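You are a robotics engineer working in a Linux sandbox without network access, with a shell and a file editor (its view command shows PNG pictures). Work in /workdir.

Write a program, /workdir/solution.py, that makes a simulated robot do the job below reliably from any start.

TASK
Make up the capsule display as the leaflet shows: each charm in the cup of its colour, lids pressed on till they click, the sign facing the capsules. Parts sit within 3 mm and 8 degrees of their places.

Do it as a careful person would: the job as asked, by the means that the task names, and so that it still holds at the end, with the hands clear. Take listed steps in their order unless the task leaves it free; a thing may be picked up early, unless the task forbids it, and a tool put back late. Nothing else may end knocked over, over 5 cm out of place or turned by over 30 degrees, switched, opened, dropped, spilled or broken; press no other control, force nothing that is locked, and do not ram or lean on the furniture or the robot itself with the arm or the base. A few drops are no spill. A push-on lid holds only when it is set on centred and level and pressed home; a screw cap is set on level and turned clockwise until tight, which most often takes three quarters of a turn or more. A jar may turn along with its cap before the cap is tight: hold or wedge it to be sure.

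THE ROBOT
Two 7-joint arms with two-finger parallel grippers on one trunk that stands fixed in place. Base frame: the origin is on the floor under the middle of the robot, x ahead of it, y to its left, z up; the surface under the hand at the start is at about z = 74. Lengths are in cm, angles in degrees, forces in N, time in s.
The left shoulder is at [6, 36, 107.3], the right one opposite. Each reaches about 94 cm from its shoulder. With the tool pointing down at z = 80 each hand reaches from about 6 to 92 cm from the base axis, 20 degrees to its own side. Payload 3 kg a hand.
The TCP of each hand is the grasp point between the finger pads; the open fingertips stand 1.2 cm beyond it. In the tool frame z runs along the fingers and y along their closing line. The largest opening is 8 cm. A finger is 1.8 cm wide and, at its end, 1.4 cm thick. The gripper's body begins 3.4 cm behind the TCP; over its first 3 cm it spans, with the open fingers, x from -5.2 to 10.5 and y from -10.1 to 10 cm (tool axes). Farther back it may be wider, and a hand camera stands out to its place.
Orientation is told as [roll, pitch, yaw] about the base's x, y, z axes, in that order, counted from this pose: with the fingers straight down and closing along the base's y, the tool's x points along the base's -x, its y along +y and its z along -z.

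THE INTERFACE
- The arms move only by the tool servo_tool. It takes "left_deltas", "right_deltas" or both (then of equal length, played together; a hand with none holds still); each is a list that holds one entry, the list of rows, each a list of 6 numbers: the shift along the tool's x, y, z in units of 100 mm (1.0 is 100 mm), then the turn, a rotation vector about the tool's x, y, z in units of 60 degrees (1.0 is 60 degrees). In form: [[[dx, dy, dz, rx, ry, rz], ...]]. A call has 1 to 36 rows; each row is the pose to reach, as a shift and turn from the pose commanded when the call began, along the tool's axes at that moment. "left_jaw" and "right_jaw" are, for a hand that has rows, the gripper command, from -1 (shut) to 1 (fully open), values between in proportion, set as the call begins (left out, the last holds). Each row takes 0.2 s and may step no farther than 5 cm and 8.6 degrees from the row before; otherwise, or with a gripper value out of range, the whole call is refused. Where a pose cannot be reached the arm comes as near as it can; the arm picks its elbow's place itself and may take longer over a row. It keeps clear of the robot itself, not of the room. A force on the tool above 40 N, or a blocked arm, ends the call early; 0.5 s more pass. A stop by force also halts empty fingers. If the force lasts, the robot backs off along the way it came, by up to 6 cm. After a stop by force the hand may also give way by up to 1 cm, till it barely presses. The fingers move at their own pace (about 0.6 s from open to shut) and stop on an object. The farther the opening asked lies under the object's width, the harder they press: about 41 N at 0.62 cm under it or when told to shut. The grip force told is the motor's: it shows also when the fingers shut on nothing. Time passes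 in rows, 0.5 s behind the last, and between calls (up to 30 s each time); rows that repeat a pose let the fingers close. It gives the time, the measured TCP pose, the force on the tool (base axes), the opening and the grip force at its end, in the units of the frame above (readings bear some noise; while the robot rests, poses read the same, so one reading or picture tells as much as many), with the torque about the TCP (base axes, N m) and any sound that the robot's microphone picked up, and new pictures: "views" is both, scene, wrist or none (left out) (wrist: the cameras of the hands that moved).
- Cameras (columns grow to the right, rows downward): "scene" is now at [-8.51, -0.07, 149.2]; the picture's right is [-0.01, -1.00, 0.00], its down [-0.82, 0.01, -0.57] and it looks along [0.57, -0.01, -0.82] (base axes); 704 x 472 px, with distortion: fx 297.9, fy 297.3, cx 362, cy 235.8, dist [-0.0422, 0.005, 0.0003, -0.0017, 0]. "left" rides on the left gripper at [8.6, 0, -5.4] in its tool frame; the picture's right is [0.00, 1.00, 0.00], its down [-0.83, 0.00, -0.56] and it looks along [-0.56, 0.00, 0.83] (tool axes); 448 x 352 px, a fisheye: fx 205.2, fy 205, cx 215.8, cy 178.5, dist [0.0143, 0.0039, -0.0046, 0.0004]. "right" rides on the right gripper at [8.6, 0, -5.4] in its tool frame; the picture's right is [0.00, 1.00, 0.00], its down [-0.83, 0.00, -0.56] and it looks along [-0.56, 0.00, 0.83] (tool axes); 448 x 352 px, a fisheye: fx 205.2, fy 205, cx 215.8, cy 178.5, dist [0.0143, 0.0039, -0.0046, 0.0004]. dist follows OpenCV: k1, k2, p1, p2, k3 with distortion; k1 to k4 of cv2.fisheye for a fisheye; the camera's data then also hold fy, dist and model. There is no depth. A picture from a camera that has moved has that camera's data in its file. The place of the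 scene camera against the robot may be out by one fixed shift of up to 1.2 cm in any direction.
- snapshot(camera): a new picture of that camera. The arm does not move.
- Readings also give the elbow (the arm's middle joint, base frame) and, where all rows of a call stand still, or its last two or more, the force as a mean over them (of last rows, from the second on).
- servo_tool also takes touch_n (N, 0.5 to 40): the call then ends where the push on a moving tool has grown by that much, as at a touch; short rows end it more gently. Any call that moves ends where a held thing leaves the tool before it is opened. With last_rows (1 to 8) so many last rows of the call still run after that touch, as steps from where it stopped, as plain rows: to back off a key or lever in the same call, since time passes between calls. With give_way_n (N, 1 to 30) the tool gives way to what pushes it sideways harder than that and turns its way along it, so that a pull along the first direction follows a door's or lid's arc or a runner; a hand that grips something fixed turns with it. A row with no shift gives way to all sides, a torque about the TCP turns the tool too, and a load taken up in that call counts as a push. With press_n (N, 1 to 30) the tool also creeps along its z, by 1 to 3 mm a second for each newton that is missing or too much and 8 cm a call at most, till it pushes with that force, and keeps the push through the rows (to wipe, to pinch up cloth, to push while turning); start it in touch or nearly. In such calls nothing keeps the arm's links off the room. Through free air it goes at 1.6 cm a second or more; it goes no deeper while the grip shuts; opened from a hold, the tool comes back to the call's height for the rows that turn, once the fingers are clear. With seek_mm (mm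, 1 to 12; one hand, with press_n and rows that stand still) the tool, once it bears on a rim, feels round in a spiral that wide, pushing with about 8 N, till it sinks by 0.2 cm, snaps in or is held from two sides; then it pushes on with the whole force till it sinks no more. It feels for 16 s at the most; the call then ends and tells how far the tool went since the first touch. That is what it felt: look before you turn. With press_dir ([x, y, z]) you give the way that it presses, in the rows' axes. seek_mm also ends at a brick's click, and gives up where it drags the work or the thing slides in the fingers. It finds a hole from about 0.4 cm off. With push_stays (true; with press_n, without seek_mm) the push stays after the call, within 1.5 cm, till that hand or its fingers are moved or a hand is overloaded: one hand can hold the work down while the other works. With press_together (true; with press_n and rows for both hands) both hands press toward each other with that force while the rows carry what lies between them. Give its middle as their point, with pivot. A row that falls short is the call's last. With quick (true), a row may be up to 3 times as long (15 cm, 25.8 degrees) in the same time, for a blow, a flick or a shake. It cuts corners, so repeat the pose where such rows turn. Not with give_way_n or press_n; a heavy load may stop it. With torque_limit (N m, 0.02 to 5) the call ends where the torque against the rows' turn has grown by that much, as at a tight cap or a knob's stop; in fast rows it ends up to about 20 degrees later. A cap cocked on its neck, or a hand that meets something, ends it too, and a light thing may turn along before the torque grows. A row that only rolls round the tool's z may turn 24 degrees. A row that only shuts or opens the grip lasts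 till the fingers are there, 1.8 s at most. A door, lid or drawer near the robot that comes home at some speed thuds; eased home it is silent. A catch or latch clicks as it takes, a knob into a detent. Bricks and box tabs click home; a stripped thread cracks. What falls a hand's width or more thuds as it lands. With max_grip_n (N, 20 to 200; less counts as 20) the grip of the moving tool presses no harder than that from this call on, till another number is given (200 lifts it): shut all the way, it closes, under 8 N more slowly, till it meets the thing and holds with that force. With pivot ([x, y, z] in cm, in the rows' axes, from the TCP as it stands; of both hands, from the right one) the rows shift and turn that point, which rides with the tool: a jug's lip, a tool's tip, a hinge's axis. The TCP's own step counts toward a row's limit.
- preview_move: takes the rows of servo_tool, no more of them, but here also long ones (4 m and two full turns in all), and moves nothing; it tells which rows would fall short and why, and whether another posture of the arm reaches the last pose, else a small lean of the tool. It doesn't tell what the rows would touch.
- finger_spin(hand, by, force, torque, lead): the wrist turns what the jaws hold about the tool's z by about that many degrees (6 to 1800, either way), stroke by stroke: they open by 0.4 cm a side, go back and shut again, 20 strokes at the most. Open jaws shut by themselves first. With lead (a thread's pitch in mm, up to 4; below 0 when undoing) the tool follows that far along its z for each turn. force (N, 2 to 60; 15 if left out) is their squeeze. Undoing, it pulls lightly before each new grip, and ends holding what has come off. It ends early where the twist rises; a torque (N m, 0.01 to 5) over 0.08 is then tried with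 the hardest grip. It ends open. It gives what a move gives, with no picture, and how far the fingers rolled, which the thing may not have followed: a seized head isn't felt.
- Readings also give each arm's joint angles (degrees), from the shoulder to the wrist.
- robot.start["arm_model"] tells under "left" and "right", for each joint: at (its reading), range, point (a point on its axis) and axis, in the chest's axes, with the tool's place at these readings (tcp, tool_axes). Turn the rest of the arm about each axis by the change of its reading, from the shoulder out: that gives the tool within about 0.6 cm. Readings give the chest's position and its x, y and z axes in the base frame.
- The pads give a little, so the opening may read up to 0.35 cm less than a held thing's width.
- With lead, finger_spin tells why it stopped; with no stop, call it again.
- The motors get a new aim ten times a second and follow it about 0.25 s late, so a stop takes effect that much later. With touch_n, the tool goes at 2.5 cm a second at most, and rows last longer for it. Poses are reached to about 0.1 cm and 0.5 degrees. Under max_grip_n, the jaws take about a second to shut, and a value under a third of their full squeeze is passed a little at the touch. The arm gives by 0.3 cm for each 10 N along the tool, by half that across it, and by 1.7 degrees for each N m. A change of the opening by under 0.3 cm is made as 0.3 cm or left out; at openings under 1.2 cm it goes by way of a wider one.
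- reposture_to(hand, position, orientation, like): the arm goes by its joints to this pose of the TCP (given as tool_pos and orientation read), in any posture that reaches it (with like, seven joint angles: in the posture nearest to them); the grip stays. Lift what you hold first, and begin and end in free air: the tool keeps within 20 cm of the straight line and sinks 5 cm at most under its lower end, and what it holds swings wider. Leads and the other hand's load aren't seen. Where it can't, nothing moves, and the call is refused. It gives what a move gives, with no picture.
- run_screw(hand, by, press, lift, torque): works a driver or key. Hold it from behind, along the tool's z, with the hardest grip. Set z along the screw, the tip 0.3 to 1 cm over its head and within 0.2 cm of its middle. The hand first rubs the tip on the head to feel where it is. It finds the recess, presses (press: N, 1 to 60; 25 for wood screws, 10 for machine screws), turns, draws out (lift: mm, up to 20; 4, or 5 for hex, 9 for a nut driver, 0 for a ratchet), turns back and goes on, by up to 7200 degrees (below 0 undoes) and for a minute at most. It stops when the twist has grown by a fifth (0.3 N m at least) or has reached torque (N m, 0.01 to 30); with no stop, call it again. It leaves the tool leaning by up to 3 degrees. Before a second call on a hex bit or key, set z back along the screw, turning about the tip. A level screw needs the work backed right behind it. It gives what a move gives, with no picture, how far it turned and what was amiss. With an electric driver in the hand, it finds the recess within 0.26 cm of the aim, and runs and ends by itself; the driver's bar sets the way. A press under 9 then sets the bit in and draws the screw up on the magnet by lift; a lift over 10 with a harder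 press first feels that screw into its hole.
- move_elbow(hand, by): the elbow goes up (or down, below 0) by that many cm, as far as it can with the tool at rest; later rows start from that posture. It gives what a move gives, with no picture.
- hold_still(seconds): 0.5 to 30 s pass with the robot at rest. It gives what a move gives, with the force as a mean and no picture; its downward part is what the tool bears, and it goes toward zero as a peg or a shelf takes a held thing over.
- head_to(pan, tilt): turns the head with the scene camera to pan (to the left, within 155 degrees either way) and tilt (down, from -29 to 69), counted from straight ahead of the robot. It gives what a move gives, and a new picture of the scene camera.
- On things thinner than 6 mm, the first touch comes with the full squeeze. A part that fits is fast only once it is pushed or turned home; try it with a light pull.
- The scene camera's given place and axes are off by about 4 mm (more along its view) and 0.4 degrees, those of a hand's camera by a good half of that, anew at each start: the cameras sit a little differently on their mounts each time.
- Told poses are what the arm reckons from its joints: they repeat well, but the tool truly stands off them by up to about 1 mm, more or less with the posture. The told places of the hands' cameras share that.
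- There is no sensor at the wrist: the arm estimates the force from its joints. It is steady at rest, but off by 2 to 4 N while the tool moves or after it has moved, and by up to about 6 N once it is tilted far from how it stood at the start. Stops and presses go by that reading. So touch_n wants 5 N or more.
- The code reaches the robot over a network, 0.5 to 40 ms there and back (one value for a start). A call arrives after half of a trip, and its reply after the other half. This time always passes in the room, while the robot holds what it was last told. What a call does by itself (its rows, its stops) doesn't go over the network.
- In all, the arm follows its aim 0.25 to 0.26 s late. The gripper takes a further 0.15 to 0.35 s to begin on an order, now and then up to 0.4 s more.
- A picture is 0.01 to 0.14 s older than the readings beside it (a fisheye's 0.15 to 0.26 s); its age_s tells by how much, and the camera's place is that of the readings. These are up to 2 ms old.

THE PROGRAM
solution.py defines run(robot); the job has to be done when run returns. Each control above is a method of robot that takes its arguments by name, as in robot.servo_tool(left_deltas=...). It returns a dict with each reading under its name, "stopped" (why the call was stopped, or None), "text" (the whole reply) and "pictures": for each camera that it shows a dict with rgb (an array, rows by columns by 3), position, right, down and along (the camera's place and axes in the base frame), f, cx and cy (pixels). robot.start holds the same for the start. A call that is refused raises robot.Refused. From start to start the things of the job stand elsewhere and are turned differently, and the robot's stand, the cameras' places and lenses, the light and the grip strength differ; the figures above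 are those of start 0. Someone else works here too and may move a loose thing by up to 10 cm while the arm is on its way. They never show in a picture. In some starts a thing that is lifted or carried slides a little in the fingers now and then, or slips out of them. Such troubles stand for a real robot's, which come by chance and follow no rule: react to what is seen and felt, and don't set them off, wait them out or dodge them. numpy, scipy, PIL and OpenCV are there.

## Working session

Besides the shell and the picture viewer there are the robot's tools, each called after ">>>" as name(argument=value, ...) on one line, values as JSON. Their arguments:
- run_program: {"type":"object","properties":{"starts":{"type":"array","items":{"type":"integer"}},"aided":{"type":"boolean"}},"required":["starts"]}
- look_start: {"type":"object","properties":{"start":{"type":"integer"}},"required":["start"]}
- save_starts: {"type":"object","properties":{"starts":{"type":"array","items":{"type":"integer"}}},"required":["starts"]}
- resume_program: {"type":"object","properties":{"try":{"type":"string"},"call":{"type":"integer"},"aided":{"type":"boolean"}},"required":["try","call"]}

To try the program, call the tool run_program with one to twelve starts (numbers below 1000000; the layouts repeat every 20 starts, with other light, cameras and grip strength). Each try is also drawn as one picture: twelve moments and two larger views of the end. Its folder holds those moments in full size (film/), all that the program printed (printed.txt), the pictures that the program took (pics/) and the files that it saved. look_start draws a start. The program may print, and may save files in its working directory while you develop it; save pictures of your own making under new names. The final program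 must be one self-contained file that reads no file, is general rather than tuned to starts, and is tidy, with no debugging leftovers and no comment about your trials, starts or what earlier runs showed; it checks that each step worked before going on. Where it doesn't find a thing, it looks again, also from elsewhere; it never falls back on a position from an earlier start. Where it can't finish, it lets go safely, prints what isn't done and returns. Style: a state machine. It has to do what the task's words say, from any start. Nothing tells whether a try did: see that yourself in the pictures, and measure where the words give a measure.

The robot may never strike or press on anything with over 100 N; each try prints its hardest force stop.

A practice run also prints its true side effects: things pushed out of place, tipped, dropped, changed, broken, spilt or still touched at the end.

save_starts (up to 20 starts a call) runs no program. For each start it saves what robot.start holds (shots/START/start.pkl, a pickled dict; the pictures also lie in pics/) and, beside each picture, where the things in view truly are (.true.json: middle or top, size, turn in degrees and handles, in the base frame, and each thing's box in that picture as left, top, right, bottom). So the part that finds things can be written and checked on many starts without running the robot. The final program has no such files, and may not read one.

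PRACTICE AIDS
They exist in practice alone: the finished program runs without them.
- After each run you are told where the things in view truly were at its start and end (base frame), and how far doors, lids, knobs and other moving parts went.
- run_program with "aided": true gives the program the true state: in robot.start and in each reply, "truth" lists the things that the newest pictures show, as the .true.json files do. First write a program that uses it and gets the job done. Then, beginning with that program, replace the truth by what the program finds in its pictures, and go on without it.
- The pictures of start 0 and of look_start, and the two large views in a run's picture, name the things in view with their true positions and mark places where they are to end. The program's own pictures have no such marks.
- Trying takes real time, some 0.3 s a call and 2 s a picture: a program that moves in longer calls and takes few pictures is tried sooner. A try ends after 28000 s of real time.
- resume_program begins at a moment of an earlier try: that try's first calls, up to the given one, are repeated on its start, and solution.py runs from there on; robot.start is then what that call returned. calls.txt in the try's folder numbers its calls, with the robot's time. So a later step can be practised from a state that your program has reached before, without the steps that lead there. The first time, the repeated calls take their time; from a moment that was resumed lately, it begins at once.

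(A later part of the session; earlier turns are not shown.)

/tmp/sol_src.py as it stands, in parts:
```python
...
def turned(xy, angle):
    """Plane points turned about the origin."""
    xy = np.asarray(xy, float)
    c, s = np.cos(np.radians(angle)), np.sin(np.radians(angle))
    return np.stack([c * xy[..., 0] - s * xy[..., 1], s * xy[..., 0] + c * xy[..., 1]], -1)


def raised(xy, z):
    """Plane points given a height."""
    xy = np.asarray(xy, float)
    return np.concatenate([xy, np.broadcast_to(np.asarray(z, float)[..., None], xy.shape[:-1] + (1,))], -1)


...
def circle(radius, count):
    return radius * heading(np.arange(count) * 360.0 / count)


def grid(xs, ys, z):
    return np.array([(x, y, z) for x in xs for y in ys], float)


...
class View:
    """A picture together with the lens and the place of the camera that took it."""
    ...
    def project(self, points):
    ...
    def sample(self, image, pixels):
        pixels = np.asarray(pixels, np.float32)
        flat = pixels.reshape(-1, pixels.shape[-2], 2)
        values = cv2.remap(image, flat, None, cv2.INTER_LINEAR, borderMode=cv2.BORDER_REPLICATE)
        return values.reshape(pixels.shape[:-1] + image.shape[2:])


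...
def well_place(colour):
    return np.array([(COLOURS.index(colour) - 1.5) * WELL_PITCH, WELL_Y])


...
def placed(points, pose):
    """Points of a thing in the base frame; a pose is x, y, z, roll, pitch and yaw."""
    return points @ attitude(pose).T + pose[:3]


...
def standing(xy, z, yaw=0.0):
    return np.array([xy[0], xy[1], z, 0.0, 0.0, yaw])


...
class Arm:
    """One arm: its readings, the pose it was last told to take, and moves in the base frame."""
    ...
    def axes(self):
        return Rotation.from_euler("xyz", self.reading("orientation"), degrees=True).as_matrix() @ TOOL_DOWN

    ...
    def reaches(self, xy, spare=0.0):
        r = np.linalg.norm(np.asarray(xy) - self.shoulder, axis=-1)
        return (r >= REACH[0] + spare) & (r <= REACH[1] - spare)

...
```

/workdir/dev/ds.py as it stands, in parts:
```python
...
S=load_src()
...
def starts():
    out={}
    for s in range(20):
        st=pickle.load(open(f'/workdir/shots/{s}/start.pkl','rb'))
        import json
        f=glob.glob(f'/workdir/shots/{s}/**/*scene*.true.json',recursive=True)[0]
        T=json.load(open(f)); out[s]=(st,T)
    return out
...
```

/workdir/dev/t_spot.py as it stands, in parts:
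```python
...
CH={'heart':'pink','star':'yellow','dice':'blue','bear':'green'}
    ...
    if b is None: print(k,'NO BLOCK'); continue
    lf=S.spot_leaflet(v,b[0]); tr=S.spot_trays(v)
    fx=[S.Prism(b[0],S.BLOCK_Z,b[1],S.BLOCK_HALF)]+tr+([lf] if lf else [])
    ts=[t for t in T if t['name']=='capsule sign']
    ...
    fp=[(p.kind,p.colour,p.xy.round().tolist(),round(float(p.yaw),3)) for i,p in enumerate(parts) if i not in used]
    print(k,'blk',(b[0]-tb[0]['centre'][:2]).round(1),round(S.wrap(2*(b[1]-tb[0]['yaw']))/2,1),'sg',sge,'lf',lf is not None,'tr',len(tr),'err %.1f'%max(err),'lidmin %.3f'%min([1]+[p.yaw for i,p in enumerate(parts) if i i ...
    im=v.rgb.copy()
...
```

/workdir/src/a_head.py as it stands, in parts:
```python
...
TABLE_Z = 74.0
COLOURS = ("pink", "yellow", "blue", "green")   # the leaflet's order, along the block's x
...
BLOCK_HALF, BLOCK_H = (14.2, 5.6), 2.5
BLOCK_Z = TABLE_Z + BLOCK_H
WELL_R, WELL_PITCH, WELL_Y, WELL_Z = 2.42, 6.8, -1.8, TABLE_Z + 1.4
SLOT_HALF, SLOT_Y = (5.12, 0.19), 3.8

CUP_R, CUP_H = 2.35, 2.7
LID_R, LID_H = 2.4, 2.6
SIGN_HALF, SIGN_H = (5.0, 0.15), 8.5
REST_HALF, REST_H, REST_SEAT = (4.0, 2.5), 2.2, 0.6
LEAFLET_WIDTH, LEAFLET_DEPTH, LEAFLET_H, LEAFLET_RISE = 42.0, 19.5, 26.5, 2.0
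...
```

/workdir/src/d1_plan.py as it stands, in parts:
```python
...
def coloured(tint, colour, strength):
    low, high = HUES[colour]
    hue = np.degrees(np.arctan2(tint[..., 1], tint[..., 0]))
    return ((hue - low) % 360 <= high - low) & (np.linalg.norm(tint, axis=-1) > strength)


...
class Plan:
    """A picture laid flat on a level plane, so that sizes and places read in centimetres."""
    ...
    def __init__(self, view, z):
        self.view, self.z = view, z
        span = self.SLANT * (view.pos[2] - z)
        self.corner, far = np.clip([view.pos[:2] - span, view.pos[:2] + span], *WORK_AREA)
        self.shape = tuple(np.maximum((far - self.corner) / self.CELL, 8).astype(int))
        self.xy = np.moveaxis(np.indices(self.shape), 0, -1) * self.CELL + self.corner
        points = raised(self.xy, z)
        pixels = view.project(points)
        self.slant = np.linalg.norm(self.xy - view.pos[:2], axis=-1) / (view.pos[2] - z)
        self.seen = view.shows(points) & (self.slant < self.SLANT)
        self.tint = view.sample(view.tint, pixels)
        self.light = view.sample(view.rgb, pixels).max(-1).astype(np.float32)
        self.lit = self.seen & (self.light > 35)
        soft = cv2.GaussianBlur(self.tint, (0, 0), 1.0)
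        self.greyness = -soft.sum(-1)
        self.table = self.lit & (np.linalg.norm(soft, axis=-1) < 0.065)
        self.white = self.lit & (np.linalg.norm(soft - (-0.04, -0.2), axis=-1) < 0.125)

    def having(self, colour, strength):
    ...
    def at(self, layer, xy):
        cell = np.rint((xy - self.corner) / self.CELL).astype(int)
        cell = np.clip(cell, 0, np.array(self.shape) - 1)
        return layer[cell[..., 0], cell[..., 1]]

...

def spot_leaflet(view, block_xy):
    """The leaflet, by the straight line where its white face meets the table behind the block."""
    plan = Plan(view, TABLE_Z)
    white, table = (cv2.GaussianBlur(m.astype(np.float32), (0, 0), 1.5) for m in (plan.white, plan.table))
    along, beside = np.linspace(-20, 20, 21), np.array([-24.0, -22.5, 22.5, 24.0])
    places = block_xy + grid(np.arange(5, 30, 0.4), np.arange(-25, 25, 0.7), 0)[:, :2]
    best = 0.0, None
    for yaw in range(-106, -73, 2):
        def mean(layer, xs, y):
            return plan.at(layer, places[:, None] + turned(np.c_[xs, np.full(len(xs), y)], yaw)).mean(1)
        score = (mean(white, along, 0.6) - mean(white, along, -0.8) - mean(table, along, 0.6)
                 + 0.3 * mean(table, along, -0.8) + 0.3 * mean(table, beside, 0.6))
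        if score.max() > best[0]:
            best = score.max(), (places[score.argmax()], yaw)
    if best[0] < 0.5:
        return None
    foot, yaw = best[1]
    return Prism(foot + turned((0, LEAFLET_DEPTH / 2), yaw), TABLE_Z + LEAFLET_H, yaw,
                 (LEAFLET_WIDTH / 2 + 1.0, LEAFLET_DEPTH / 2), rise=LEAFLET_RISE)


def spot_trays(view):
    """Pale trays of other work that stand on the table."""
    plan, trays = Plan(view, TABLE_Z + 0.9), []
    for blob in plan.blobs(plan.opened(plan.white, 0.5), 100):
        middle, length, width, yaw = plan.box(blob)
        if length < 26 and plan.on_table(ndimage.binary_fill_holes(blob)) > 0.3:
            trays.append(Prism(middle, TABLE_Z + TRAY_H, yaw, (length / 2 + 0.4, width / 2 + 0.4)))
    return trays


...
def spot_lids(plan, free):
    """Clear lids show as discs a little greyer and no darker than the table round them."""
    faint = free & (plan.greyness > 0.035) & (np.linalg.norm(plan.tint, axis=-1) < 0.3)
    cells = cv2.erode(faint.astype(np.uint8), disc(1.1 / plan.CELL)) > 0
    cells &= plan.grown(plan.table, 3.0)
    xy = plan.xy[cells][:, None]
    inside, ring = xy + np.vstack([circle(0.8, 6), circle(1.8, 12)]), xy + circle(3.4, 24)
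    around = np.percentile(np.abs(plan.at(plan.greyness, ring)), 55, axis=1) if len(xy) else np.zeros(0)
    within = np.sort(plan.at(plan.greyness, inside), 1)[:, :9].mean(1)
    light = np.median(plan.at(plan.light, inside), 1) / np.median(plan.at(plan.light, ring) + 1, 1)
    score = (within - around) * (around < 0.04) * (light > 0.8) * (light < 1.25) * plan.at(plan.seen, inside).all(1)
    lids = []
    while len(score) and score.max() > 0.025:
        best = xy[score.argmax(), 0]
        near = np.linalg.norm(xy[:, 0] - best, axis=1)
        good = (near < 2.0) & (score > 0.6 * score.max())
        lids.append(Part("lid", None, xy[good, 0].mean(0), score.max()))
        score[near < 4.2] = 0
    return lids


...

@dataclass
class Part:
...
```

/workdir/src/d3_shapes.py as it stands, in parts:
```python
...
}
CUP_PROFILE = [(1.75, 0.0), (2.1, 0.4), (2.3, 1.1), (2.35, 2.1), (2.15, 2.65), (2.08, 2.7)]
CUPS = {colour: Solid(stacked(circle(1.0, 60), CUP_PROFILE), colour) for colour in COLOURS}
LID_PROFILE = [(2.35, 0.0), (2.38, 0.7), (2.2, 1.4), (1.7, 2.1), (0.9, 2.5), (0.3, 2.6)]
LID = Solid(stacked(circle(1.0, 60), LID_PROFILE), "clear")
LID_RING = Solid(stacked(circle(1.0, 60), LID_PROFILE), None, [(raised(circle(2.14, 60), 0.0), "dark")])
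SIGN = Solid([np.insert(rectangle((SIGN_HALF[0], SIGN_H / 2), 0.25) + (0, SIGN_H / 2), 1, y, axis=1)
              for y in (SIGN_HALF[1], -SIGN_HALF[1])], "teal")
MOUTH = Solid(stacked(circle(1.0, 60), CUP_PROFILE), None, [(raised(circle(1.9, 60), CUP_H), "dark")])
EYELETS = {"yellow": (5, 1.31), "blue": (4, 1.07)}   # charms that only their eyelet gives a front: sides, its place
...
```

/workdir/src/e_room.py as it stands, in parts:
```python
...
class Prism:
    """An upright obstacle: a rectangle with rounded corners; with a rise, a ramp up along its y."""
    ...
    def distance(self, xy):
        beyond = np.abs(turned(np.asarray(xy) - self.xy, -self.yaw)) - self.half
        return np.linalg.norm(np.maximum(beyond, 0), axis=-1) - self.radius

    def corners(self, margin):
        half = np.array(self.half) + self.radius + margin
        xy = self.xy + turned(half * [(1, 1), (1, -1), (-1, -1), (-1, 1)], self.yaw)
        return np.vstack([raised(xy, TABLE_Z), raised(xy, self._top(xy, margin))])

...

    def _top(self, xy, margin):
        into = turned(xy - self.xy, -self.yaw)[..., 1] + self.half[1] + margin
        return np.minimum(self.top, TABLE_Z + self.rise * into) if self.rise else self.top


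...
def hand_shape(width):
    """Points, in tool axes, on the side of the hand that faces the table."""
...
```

```bash
cd /workdir && python - <<'E'
import re
h=open('src/a_head.py').read()
h=h.replace("WELL_R, WELL_PITCH, WELL_Y, WELL_Z = 2.42,","WELL_R, WELL_PITCH, WELL_Y, WELL_Z = 2.43,").replace("(5.12, 0.19)","(5.11, 0.185)").replace("SIGN_HALF, SIGN_H = (5.0, 0.15)","SIGN_HALF, SIGN_H = (4.85, 0.15)")
open('src/a_head.py','w').write(h)
s=open('src/d3_shapes.py').read()
s=s.replace("raised(circle(1.9, 60), CUP_H)","raised(circle(1.81, 60), CUP_H - 0.1)").replace("circle(2.14, 60)","circle(2.13, 60)")
s=s.replace("(1.7, 2.1), (0.9, 2.5)","(1.85, 2.1), (1.0, 2.52)").replace("[(1.75, 0.0), (2.1, 0.4), (2.3, 1.1), (2.35, 2.1), (2.15, 2.65), (2.08, 2.7)]","[(1.8, 0.0), (2.14, 0.4), (2.33, 1.1), (2.36, 2.1), (2.12, 2.62), (2.05, 2.7)]")
open('src/d3_shapes.py','w').write(s)
s=open('src/d1_plan.py').read()
s=s[:s.index('@dataclass')].rstrip()+'\n'
s=s.replace('''        self.white = self.lit & (np.linalg.norm(soft - (-0.04, -0.2), axis=-1) < 0.125)
''','''        self.white = self.lit & (self.greyness > 0.08) & (np.linalg.norm(soft, axis=-1) < 0.33)
''').replace('Part("lid", None, xy[good, 0].mean(0), score.max())','Part("lid", None, xy[good, 0].mean(0))').replace("score.max() > 0.025","score.max() > 0.038")
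a=s.index('def spot_leaflet'); b=s.index('def spot_trays')
s=s[:a]+'''def spot_leaflets(view, block_xy):
    """The leaflets behind the block, by the straight lines where their white faces meet the table."""
    plan = Plan(view, TABLE_Z)
    white, table = (cv2.GaussianBlur(m.astype(np.float32), (0, 0), 1.5) for m in (plan.white, plan.table))
    places = block_xy + grid(np.arange(5, 30, 0.4), np.arange(-25, 75, 0.8), 0)[:, :2]
    face, beside, yaws = np.linspace(-20, 20, 15), np.array([-24.0, -22.5, 22.5, 24.0]), np.arange(-106, -73, 2)

    def mean(layer, yaw, xs, y):
        return plan.at(layer, places[:, None] + turned(np.c_[xs, np.full(len(xs), y)], yaw)).mean(1)

    score = np.array([mean(white - table, yaw, face, 0.6) + mean(0.3 * table - white, yaw, face, -0.8)
                      + 0.3 * mean(table, yaw, beside, 0.6) for yaw in yaws])
    leaflets = []
    while score.max() > 0.55:
        k, n = np.unravel_index(score.argmax(), score.shape)
        leaflets.append(Prism(places[n] + turned((0, LEAFLET_DEPTH / 2), yaws[k]), TABLE_Z + LEAFLET_H, yaws[k],
                              (LEAFLET_WIDTH / 2 + 1.0, LEAFLET_DEPTH / 2), rise=LEAFLET_RISE))
        score[:, np.abs(places[:, 1] - places[n, 1]) < LEAFLET_WIDTH] = 0
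    return leaflets


'''+s[b:]
open('src/d1_plan.py','w').write(s)
t=open('dev/t_spot.py').read()
t=t.replace("lf=S.spot_leaflet(v,b[0])","lf=S.spot_leaflets(v,b[0])").replace("([lf] if lf else [])","lf").replace("lf is not None","len(lf)")
open('dev/t_spot.py','w').write(t)
E
cat > src/g_bench.py <<'E'


# ---------------------------------------------------------------------------- what is known of the table
@dataclass(eq=False)
class Part:
    """A loose part, where it was last seen and by how much that may be out."""
    kind: str
    colour: str
    xy: np.ndarray
    yaw: float = 0.0
    z: float = TABLE_Z
    doubt: float = 0.0

    def prisms(self):
        if self.kind == "sign":
            return [Prism(self.xy, self.z + SIGN_H + 0.1, self.yaw, SIGN_HALF, self.doubt + 0.15)]
        radius, height = (1.3, 1.7) if self.kind == "charm" else (LID_R, CUP_H)
        return [Prism(self.xy, self.z + height, radius=radius + self.doubt)]


@dataclass
class Grip:
    """A way to hold a part from above: the hand's yaw and the TCP's place in the part's axes."""
    yaw: float
    xy: tuple
    height: float
    width: float
    force: float
    penalty: float = 0.0

    def opening(self):
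        return min(8.0, self.width + 1.6)


def grips_for(kind, colour):
    if kind == "cup":
        return [Grip(yaw, (0, 0), 2.7, 4.65, 20) for yaw in range(0, 360, 10)]
    if kind == "lid":
        return [Grip(yaw, (0, 0), 1.45, 4.5, 30) for yaw in range(0, 360, 10)]
    if kind == "sign":
        return [Grip(yaw, (0, 0), SIGN_H - 0.5, 0.3, 60) for yaw in (0, 180)]
    if colour == "blue":
        return [Grip(yaw, (0, 0), 2.1, 1.7, 20) for yaw in range(0, 360, 90)]
    if colour == "yellow":
        return [Grip(yaw + flip, turned((0, 0.12), yaw), 1.9, 2.26, 20) for yaw in range(0, 360, 72) for flip in (0, 180)]
    if colour == "pink":
        return ([Grip(yaw, (0, -0.09), 1.9, 2.17, 20) for yaw in (0, 180)]
                + [Grip(yaw, (0, 0.3), 1.9, 2.4, 20, 0.7) for yaw in (90, 270)])
    return ([Grip(yaw, (0, 0.1), 1.9, 2.0, 20) for yaw in (90, 270)]
            + [Grip(yaw, (0, 0.05), 1.9, 2.1, 20, 0.7) for yaw in (0, 180)])


class Bench:
    """The block, what is already in it, the loose parts and all that must not be touched."""

    def __init__(self):
        self.block = None
        self.fixtures, self.loose, self.placed = [], [], set()
        self.rest = None

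    def seat(self, kind, colour):
        """The pose in which a part is to end, z at its foot."""
        if kind == "sign":
            return standing(placed(np.array([0, SLOT_Y, 0]), self.block), SLOT_Z, self.block[5])
        return standing(placed(raised(well_place(colour), 0.0), self.block), SEAT_Z[kind], self.block[5])

    def display(self):
        prisms = [Prism(self.block[:2], BLOCK_Z, self.block[5], BLOCK_HALF)]
        for kind, colour in self.placed:
            pose = self.seat(kind, colour)
            prisms += Part(kind, colour, pose[:2], pose[5], pose[2]).prisms()
        return prisms

    def standing_things(self):
        """All that hides the table from view, apart from the small loose parts."""
        signs = [prism for part in self.loose if part.kind == "sign" for prism in part.prisms()]
        return self.fixtures + self.display() + signs + [self.rest] * (self.rest is not None)

    def prisms(self, without=None):
        loose = [prism for part in self.loose if part is not without for prism in part.prisms()]
        return self.fixtures + self.display() + loose + [self.rest] * (self.rest is not None)


def room_left(prisms, shape, xy, yaw, z):
    """The level distance, up to 2.5 cm, between a hand that points down and whatever reaches up to it."""
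    points = np.asarray(xy)[..., None, :] + turned(shape[:, :2] * (-1, 1), np.asarray(yaw, float)[..., None])
    level, room = z - shape[:, 2] - 0.25, np.full(points.shape[:-2], 2.5)
    for prism in prisms:
        gap = prism.distance(points)
        if prism.rise:
            gap = np.maximum(gap, (level - prism.top_at(points, 0.0)) / prism.rise)
        room = np.minimum(room, np.where(level < prism.top, gap, np.inf).min(-1))
    return room
E
sed -i 's/self\._top(/self.top_at(/; s/def _top(/def top_at(/' src/e_room.py
python - <<'E'
h=open('/workdir/src/a_head.py').read()
h=h.replace("SIGN_HALF, SIGN_H =","SEAT_Z = {\"cup\": WELL_Z, \"charm\": WELL_Z + 0.3, \"lid\": WELL_Z + 2.15}\nSIGN_HALF, SIGN_H =").replace("SLOT_HALF, SLOT_Y = (5.11, 0.185), 3.8","SLOT_HALF, SLOT_Y, SLOT_Z = (5.11, 0.185), 3.8, TABLE_Z + 0.8")
open('/workdir/src/a_head.py','w').write(h)
E
python dev/t_spot.py | sed 's/blk.*lf/lf/'
cat > /tmp/a.py <<'E'
import sys; sys.path.insert(0,'/workdir/dev')
from ds import *
ST=starts(); CH={'heart':'pink','star':'yellow','dice':'blue','bear':'green'}
class R: pass
print('start z',min(min(st['left_tool_pos'][2],st['right_tool_pos'][2]) for st,T in ST.values()),'max x',max(max(st['left_tool_pos'][0],st['right_tool_pos'][0]) for st,T in ST.values()))
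for s,(st,T) in ST.items():
    T=T['things']; v=S.View(st['pictures']['scene']); b=S.Bench(); r=R(); r.start=st
    arms=[S.Arm(r,h,dict(st)) for h in S.HANDS]
    tb=[t for t in T if 'block' in t['name']][0]; b.block=S.standing(tb['centre'][:2],74,tb['yaw'])
    b.fixtures=S.spot_leaflets(v,b.block[:2])+S.spot_trays(v)
    for t in T:
        n=t['name']; xy=np.array(t['centre'][:2])
        if n=='capsule cup':
            tt=v.sample(v.tint,v.project(S.raised(xy+S.circle(1.5,20),75.6))); b.loose.append(S.Part('cup',max(S.COLOURS,key=lambda c:S.coloured(tt,c,0.3).sum()),xy))
        elif n=='capsule lid': b.loose.append(S.Part('lid',None,xy))
        elif 'charm' in n: b.loose.append(S.Part('charm',CH[n.split()[0]],xy,t['yaw']))
        elif n=='capsule sign': b.loose.append(S.Part('sign','teal',xy,t['yaw'],74.6)); b.rest=S.Prism(xy,76.2,t['yaw'],S.REST_HALF)
    out=[]
    for kind in('cup','charm','lid','sign'):
        for i,p in enumerate([p for p in b.loose if p.kind==kind]):
            col=p.colour if kind!='lid' else S.COLOURS[i]; seat=b.seat(kind,col); G=S.grips_for(kind,col)
            pr=b.prisms(p); best=[]
            pick=np.array([S.room_left(pr,S.hand_shape(g.opening()),p.xy+S.turned(g.xy,p.yaw),p.yaw+g.yaw,p.z+g.height) for g in G])
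            zs=79.4 if kind=='charm' else seat[2]+G[0].height
            put=np.array([S.room_left(pr,S.hand_shape(g.width+.8),seat[:2],seat[5]+g.yaw,zs) for g in G])
            both=min(pick.max(),put.max()) if kind in('cup','lid') else np.minimum(pick,put).max()
            rc=[a.side[0] for a in arms if a.reaches(p.xy) and a.reaches(seat[:2])]
            if both<1.0 or not rc: out.append(f"{kind} {col} pick {pick.max():.1f} put {put.max():.1f} both {both:.1f} {rc}")
            b.loose.remove(p); b.placed.add((kind,col))
    print(s,out)
E
python /tmp/a.py
```

```text
007_start25 lf 2 tr 1 err 1.4 lidmin 0.000 miss [] FP [] 7.9s
008_start18 lf 2 tr 1 err 1.5 lidmin 0.000 miss [] FP [] 4.2s
008_start36 lf 2 tr 2 err 1.1 lidmin 0.000 miss [] FP [] 1.2s
008_start43 lf 2 tr 1 err 1.1 lidmin 0.000 miss [] FP [] 1.4s
008_start51 lf 2 tr 1 err 1.0 lidmin 0.000 miss [] FP [] 1.0s
008_start64 lf 2 tr 1 err 1.1 lidmin 0.000 miss [] FP [] 1.2s
008_start9 lf 2 tr 1 err 1.2 lidmin 0.000 miss [] FP [] 1.7s
0 lf 2 tr 0 err 0.5 lidmin 0.000 miss [] FP [('cup', 'yellow', [41.0, 53.0], 0.0), ('lid', None, [53.0, 50.0], 0.0)] 1.7s
1 lf 2 tr 1 err 1.3 lidmin 0.000 miss [] FP [('lid', None, [18.0, -19.0], 0.0)] 1.6s
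2 lf 2 tr 2 err 0.7 lidmin 0.000 miss [] FP [] 1.8s
3 lf 2 tr 1 err 1.2 lidmin 0.000 miss [] FP [] 1.5s
4 lf 2 tr 2 err 1.1 lidmin 0.000 miss [] FP [] 1.2s
5 lf 2 tr 1 err 0.6 lidmin 0.000 miss [] FP [] 1.4s
6 lf 2 tr 1 err 1.3 lidmin 0.000 miss [] FP [] 1.4s
7 lf 2 tr 1 err 2.3 lidmin 0.000 miss [] FP [] 1.4s
8 lf 2 tr 1 err 2.1 lidmin 0.000 miss [] FP [] 1.3s
9 lf 2 tr 1 err 1.3 lidmin 0.000 miss [] FP [] 1.4s
10 lf 2 tr 1 err 1.7 lidmin 0.000 miss [] FP [] 1.5s
11 lf 2 tr 1 err 1.2 lidmin 0.000 miss [] FP [] 1.3s
12 lf 2 tr 1 err 1.6 lidmin 0.000 miss [] FP [] 1.5s
13 lf 2 tr 1 err 0.9 lidmin 0.000 miss [] FP [] 1.5s
14 lf 2 tr 2 err 1.5 lidmin 0.000 miss [] FP [] 1.4s
15 lf 2 tr 1 err 1.5 lidmin 0.000 miss [] FP [] 1.3s
16 lf 2 tr 1 err 0.8 lidmin 0.000 miss [] FP [] 1.6s
17 lf 2 tr 1 err 1.6 lidmin 0.000 miss [] FP [] 1.6s
18 lf 2 tr 1 err 1.5 lidmin 0.000 miss [] FP [] 1.7s
19 lf 2 tr 1 err 1.0 lidmin 0.000 miss [] FP [] 1.7s
start z 98.59 max x 67.05
0 ["charm pink pick 1.5 put -0.8 both -0.8 ['l', 'r']", "charm yellow pick 2.5 put -0.8 both -0.8 ['l', 'r']", "charm blue pick 0.0 put -1.1 both -1.1 ['l', 'r']", "charm green pick 2.0 put -0.9 both -0.9 ['l', 'r']", "lid pink pick 2.5 put 0.3 both 0.3 ['l', 'r']", "lid yellow pick 2.5 put 0.3 both 0.3 ['l', 'r']", "lid blue pick 2.5 put 0.3 both 0.3 ['l', 'r']", "lid green pick 2.5 put 0.3 both 0.3 ['l', 'r']"]
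1 ["charm pink pick 2.5 put -0.8 both -0.8 ['l', 'r']", "charm yellow pick 2.5 put -0.8 both -0.8 ['l', 'r']", "charm blue pick 2.5 put -1.1 both -1.1 ['l', 'r']", "charm green pick 2.5 put -0.9 both -0.9 ['l']", "lid pink pick 2.5 put 0.3 both 0.3 ['l', 'r']", "lid yellow pick 2.5 put 0.3 both 0.3 ['l', 'r']", "lid blue pick 2.5 put 0.3 both 0.3 ['l', 'r']", "lid green pick 2.5 put 0.3 both 0.3 ['l', 'r']"]
2 ["charm pink pick 2.5 put -0.8 both -0.8 ['l', 'r']", "charm yellow pick 2.5 put -0.8 both -0.8 ['l']", "charm blue pick 2.3 put -1.1 both -1.1 ['l', 'r']", "charm green pick 2.5 put -0.9 both -0.9 ['l', 'r']", "lid pink pick 2.5 put 0.3 both 0.3 ['l', 'r']", "lid yellow pick 2.5 put 0.3 both 0.3 ['l', 'r']", "lid blue pick 2.5 put 0.3 both 0.3 ['l', 'r']", "lid green pick 2.5 put 0.3 both 0.3 ['l', 'r']"]
3 ['cup green pick 2.5 put 2.5 both 2.5 []', "charm pink pick 2.5 put -0.8 both -0.8 ['l', 'r']", "charm yellow pick 2.5 put -0.8 both -0.8 ['l', 'r']", "charm blue pick 1.8 put -1.1 both -1.1 ['r']", "charm green pick 2.2 put -0.9 both -0.9 ['r']", "lid pink pick 2.5 put 0.3 both 0.3 ['l', 'r']", "lid yellow pick 2.5 put 0.3 both 0.3 ['r']", "lid blue pick 2.5 put 0.3 both 0.3 ['l', 'r']", "lid green pick 2.5 put 0.3 both 0.3 ['r']"]
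4 ["charm pink pick 1.8 put -0.8 both -0.8 ['l', 'r']", "charm yellow pick 1.9 put -0.8 both -0.8 ['l', 'r']", "charm blue pick -0.1 put -1.1 both -1.1 ['l', 'r']", "charm green pick 2.5 put -0.9 both -0.9 ['l', 'r']", "lid pink pick 2.5 put 0.3 both 0.3 ['l', 'r']", "lid yellow pick 2.5 put 0.3 both 0.3 ['l', 'r']", "lid blue pick 2.5 put 0.3 both 0.3 ['l', 'r']", "lid green pick 1.6 put 0.3 both 0.3 ['r']"]
5 ["charm pink pick 2.1 put -0.8 both -0.8 ['l', 'r']", "charm yellow pick 2.5 put -0.8 both -0.8 ['l', 'r']", "charm blue pick 2.5 put -1.1 both -1.1 ['r']", "charm green pick 2.5 put -0.9 both -0.9 ['l', 'r']", "lid pink pick 2.5 put 0.3 both 0.3 ['l', 'r']", "lid yellow pick 2.5 put 0.3 both 0.3 ['l', 'r']", "lid blue pick 1.7 put 0.3 both 0.3 ['r']", "lid green pick 2.5 put 0.3 both 0.3 ['l', 'r']"]
6 ['cup pink pick 2.5 put 2.5 both 2.5 []', "charm pink pick 2.5 put -0.8 both -0.8 ['r']", 'charm yellow pick 0.0 put -0.8 both -0.8 []', "charm blue pick 2.5 put -1.1 both -1.1 ['r']", "charm green pick 2.5 put -0.9 both -0.9 ['l', 'r']", "lid pink pick 2.5 put 0.3 both 0.3 ['r']", "lid yellow pick 2.5 put 0.3 both 0.3 ['r']", "lid blue pick 2.5 put 0.3 both 0.3 ['r']", "lid green pick 2.5 put 0.3 both 0.3 ['l', 'r']"]
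7 ["charm pink pick 2.5 put -0.8 both -0.8 ['l', 'r']", "charm yellow pick 2.5 put -0.8 both -0.8 ['l', 'r']", "charm blue pick 1.2 put -1.1 both -1.1 ['r']", "charm green pick 2.5 put -0.9 both -0.9 ['l', 'r']", "lid pink pick 2.5 put 0.3 both 0.3 ['l', 'r']", "lid yellow pick 2.5 put 0.3 both 0.3 ['l', 'r']", "lid blue pick 2.5 put 0.3 both 0.3 ['r']", "lid green pick 1.9 put 0.3 both 0.3 ['r']"]
8 ["charm pink pick 2.5 put -0.8 both -0.8 ['l', 'r']", "charm yellow pick 2.3 put -0.8 both -0.8 ['l', 'r']", "charm blue pick 0.9 put -1.1 both -1.1 ['l', 'r']", "charm green pick 0.4 put -0.9 both -0.9 ['l', 'r']", "lid pink pick 2.5 put 0.3 both 0.3 ['l', 'r']", "lid yellow pick 2.5 put 0.3 both 0.3 ['l', 'r']", "lid blue pick 2.5 put 0.3 both 0.3 ['l', 'r']", "lid green pick 1.9 put 0.3 both 0.3 ['l', 'r']"]
9 ["charm pink pick 2.5 put -0.8 both -0.8 ['l', 'r']", "charm yellow pick 2.5 put -0.8 both -0.8 ['l', 'r']", "charm blue pick 2.5 put -1.1 both -1.1 ['l', 'r']", "charm green pick 2.5 put -0.9 both -0.9 ['l', 'r']", "lid pink pick 2.5 put 0.3 both 0.3 ['l', 'r']", "lid yellow pick 2.4 put 0.3 both 0.3 ['l', 'r']", "lid blue pick 2.5 put 0.3 both 0.3 ['l', 'r']", "lid green pick 2.5 put 0.3 both 0.3 ['l', 'r']"]
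10 ["charm pink pick 2.5 put -0.8 both -0.8 ['l', 'r']", "charm yellow pick 2.5 put -0.8 both -0.8 ['l', 'r']", "charm blue pick -0.1 put -1.1 both -1.1 ['l', 'r']", "charm green pick 2.5 put -0.9 both -0.9 ['l', 'r']", "lid pink pick 2.5 put 0.3 both 0.3 ['l', 'r']", "lid yellow pick 2.5 put 0.3 both 0.3 ['l', 'r']", "lid blue pick 2.5 put 0.3 both 0.3 ['l', 'r']", "lid green pick 2.5 put 0.3 both 0.3 ['l', 'r']"]
11 ["charm pink pick 2.5 put -0.8 both -0.8 ['l', 'r']", "charm yellow pick 2.5 put -0.8 both -0.8 ['l', 'r']", "charm blue pick 2.5 put -1.1 both -1.1 ['l', 'r']", "charm green pick 2.2 put -0.9 both -0.9 ['l']", "lid pink pick 2.5 put 0.3 both 0.3 ['l', 'r']", "lid yellow pick 2.5 put 0.3 both 0.3 ['r']", "lid blue pick 2.5 put 0.3 both 0.3 ['l', 'r']", "lid green pick 2.5 put 0.3 both 0.3 ['l', 'r']"]
12 ["charm pink pick 2.0 put -0.8 both -0.8 ['l', 'r']", "charm yellow pick 2.5 put -0.8 both -0.8 ['r']", "charm blue pick 2.5 put -1.1 both -1.1 ['l', 'r']", "charm green pick 2.5 put -0.9 both -0.9 ['l', 'r']", "lid pink pick 2.5 put 0.3 both 0.3 ['l', 'r']", "lid yellow pick 2.5 put 0.3 both 0.3 ['r']", "lid blue pick 2.5 put 0.3 both 0.3 ['l', 'r']", "lid green pick 2.5 put 0.3 both 0.3 ['r']"]
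13 ["charm pink pick 2.5 put -0.8 both -0.8 ['l', 'r']", "charm yellow pick 2.0 put -0.8 both -0.8 ['l', 'r']", "charm blue pick 2.5 put -1.1 both -1.1 ['l', 'r']", "charm green pick 2.5 put -0.9 both -0.9 ['l']", "lid pink pick 2.5 put 0.3 both 0.3 ['l', 'r']", "lid yellow pick 2.5 put 0.3 both 0.3 ['l', 'r']", "lid blue pick 2.5 put 0.3 both 0.3 ['l', 'r']", "lid green pick 2.5 put 0.3 both 0.3 ['l', 'r']"]
14 ["charm pink pick 2.5 put -0.8 both -0.8 ['l']", "charm yellow pick 2.5 put -0.8 both -0.8 ['l']", "charm blue pick 2.5 put -1.1 both -1.1 ['l', 'r']", "charm green pick 1.2 put -0.9 both -0.9 ['l', 'r']", "lid pink pick 2.5 put 0.3 both 0.3 ['l']", "lid yellow pick 2.5 put 0.3 both 0.3 ['l', 'r']", "lid blue pick 2.5 put 0.3 both 0.3 ['l', 'r']", "lid green pick 2.5 put 0.3 both 0.3 ['l', 'r']"]
15 ["charm pink pick 2.5 put -0.8 both -0.8 ['l', 'r']", "charm yellow pick 2.5 put -0.8 both -0.8 ['l', 'r']", "charm blue pick 2.5 put -1.1 both -1.1 ['l', 'r']", "charm green pick 2.5 put -0.9 both -0.9 ['l', 'r']", "lid pink pick 1.7 put 0.3 both 0.3 ['r']", "lid yellow pick 2.5 put 0.3 both 0.3 ['l', 'r']", "lid blue pick 2.5 put 0.3 both 0.3 ['l', 'r']", "lid green pick 2.5 put 0.3 both 0.3 ['l', 'r']"]
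16 ["charm pink pick 2.5 put -0.8 both -0.8 ['l', 'r']", "charm yellow pick 1.6 put -0.8 both -0.8 ['l', 'r']", "charm blue pick 0.5 put -1.1 both -1.1 ['l', 'r']", "charm green pick 2.3 put -0.9 both -0.9 ['l']", "lid pink pick 2.5 put 0.3 both 0.3 ['l', 'r']", "lid yellow pick 2.5 put 0.3 both 0.3 ['l', 'r']", "lid blue pick 2.5 put 0.3 both 0.3 ['l', 'r']", "lid green pick 2.5 put 0.3 both 0.3 ['l']"]
17 ["charm pink pick 2.2 put -0.8 both -0.8 ['l', 'r']", "charm yellow pick 2.5 put -0.8 both -0.8 ['l', 'r']", "charm blue pick 2.5 put -1.1 both -1.1 ['l', 'r']", "charm green pick 1.1 put -0.9 both -0.9 ['l', 'r']", "lid pink pick 2.5 put 0.3 both 0.3 ['l', 'r']", "lid yellow pick 2.5 put 0.3 both 0.3 ['r']", "lid blue pick 2.5 put 0.3 both 0.3 ['l', 'r']", "lid green pick 2.5 put 0.3 both 0.3 ['r']"]
18 ["charm pink pick 0.0 put -0.8 both -0.8 ['r']", "charm yellow pick 2.5 put -0.8 both -0.8 ['l', 'r']", "charm blue pick 2.5 put -1.1 both -1.1 ['r']", 'charm green pick 2.5 put -0.9 both -0.9 []', "lid pink pick 2.5 put 0.3 both 0.3 ['r']", "lid yellow pick 2.5 put 0.3 both 0.3 ['r']", "lid blue pick 2.5 put 0.3 both 0.3 ['r']", "lid green pick 2.5 put 0.3 both 0.3 ['r']"]
19 ["charm pink pick 2.5 put -0.8 both -0.8 ['l', 'r']", "charm yellow pick 2.5 put -0.8 both -0.8 ['l']", "charm blue pick 2.5 put -1.1 both -1.1 ['l', 'r']", "charm green pick 2.5 put -0.9 both -0.9 ['l', 'r']", "lid pink pick 2.5 put 0.3 both 0.3 ['l', 'r']", "lid yellow pick 2.5 put 0.3 both 0.3 ['r']", "lid blue pick 2.5 put 0.3 both 0.3 ['r']", "lid green pick 2.5 put 0.3 both 0.3 ['l', 'r']"]
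```

```bash
cd /workdir && python - <<'E'
t=open('/tmp/a.py').read()
t=t.replace("""            if both<1.0 or not rc: out.append(f"{kind} {col} pick {pick.max():.1f} put {put.max():.1f} both {both:.1f} {rc}")
""","""            if pick.max()<1.0:
                near=sorted([(round(float(q.distance(p.xy)),1),round(q.top,1)) for q in pr])[:3]
                Y=np.arange(0,360,5.); anyy=[S.room_left(pr,S.hand_shape(o),np.tile(p.xy,(72,1)),Y,p.z+G[0].height).max().round(1) for o in(4,3.2)]
                tight=np.array([S.room_left(pr,S.hand_shape(g.width+0.7),p.xy+S.turned(g.xy,p.yaw),p.yaw+g.yaw,p.z+g.height) for g in G])
                out.append(f"{kind} {col} {p.xy} yaw-blk {p.yaw-b.block[5]} pick {pick.round(1)} tight {tight.max():.1f} any {anyy} near {near}")
""").replace("    print(s,out)","    if out: print(s,out)")
open('/tmp/a.py','w').write(t)
E
python /tmp/a.py
```

```text
start z 98.59 max x 67.05
0 ['charm blue [61.5 13.3] yaw-blk -43.0 pick [0. 0. 0. 0.] tight 0.0 any [np.float64(2.0), np.float64(2.0)] near [(2.9, 76.5), (5.3, 100.5), (8.0, np.float64(78.1))]']
4 ['charm blue [ 51.9 -16.5] yaw-blk -61.0 pick [-0.2 -0.2 -0.2 -0.2] tight -0.1 any [np.float64(0.4), np.float64(0.4)] near [(3.3, 76.5), (3.6, 83.2), (4.1, 76.2)]']
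6 ['charm yellow [74.5  8.2] yaw-blk -137.0 pick [0. 0. 0. 0. 0. 0. 0. 0. 0. 0.] tight 0.0 any [np.float64(0.5), np.float64(0.5)] near [(3.4, 100.5), (8.4, 76.5), (11.1, np.float64(78.1))]']
8 ['charm blue [40.9 -2.2] yaw-blk 133.0 pick [0.9 0.8 0.9 0.8] tight 1.3 any [np.float64(2.5), np.float64(2.5)] near [(3.7, 76.5), (5.1, np.float64(78.1)), (7.7, np.float64(78.1))]', 'charm green [ 51.4 -16.7] yaw-blk 134.0 pick [-0.2  0.4 -0.2 -0.2] tight 0.7 any [np.float64(2.3), np.float64(2.3)] near [(3.4, 76.5), (5.7, np.float64(78.1)), (7.0, 76.7)]']
10 ['charm blue [ 43.2 -31.9] yaw-blk 77.0 pick [-0.2 -0.2 -0.2 -0.2] tight -0.1 any [np.float64(0.1), np.float64(0.1)] near [(3.0, 83.2), (4.0, 76.2), (8.6, 76.7)]']
16 ['charm blue [ 64.1 -14.9] yaw-blk 56.0 pick [-0.2  0.5 -0.2 -0.1] tight 0.5 any [np.float64(1.6), np.float64(1.6)] near [(4.9, 76.2), (7.1, 83.2), (8.2, 100.5)]']
18 ['charm pink [ 75.4 -26.8] yaw-blk -137.0 pick [ 0.  0. -0. -0.] tight 0.0 any [np.float64(0.8), np.float64(0.8)] near [(3.2, 76.2), (3.6, 76.5), (4.9, 83.2)]']
```

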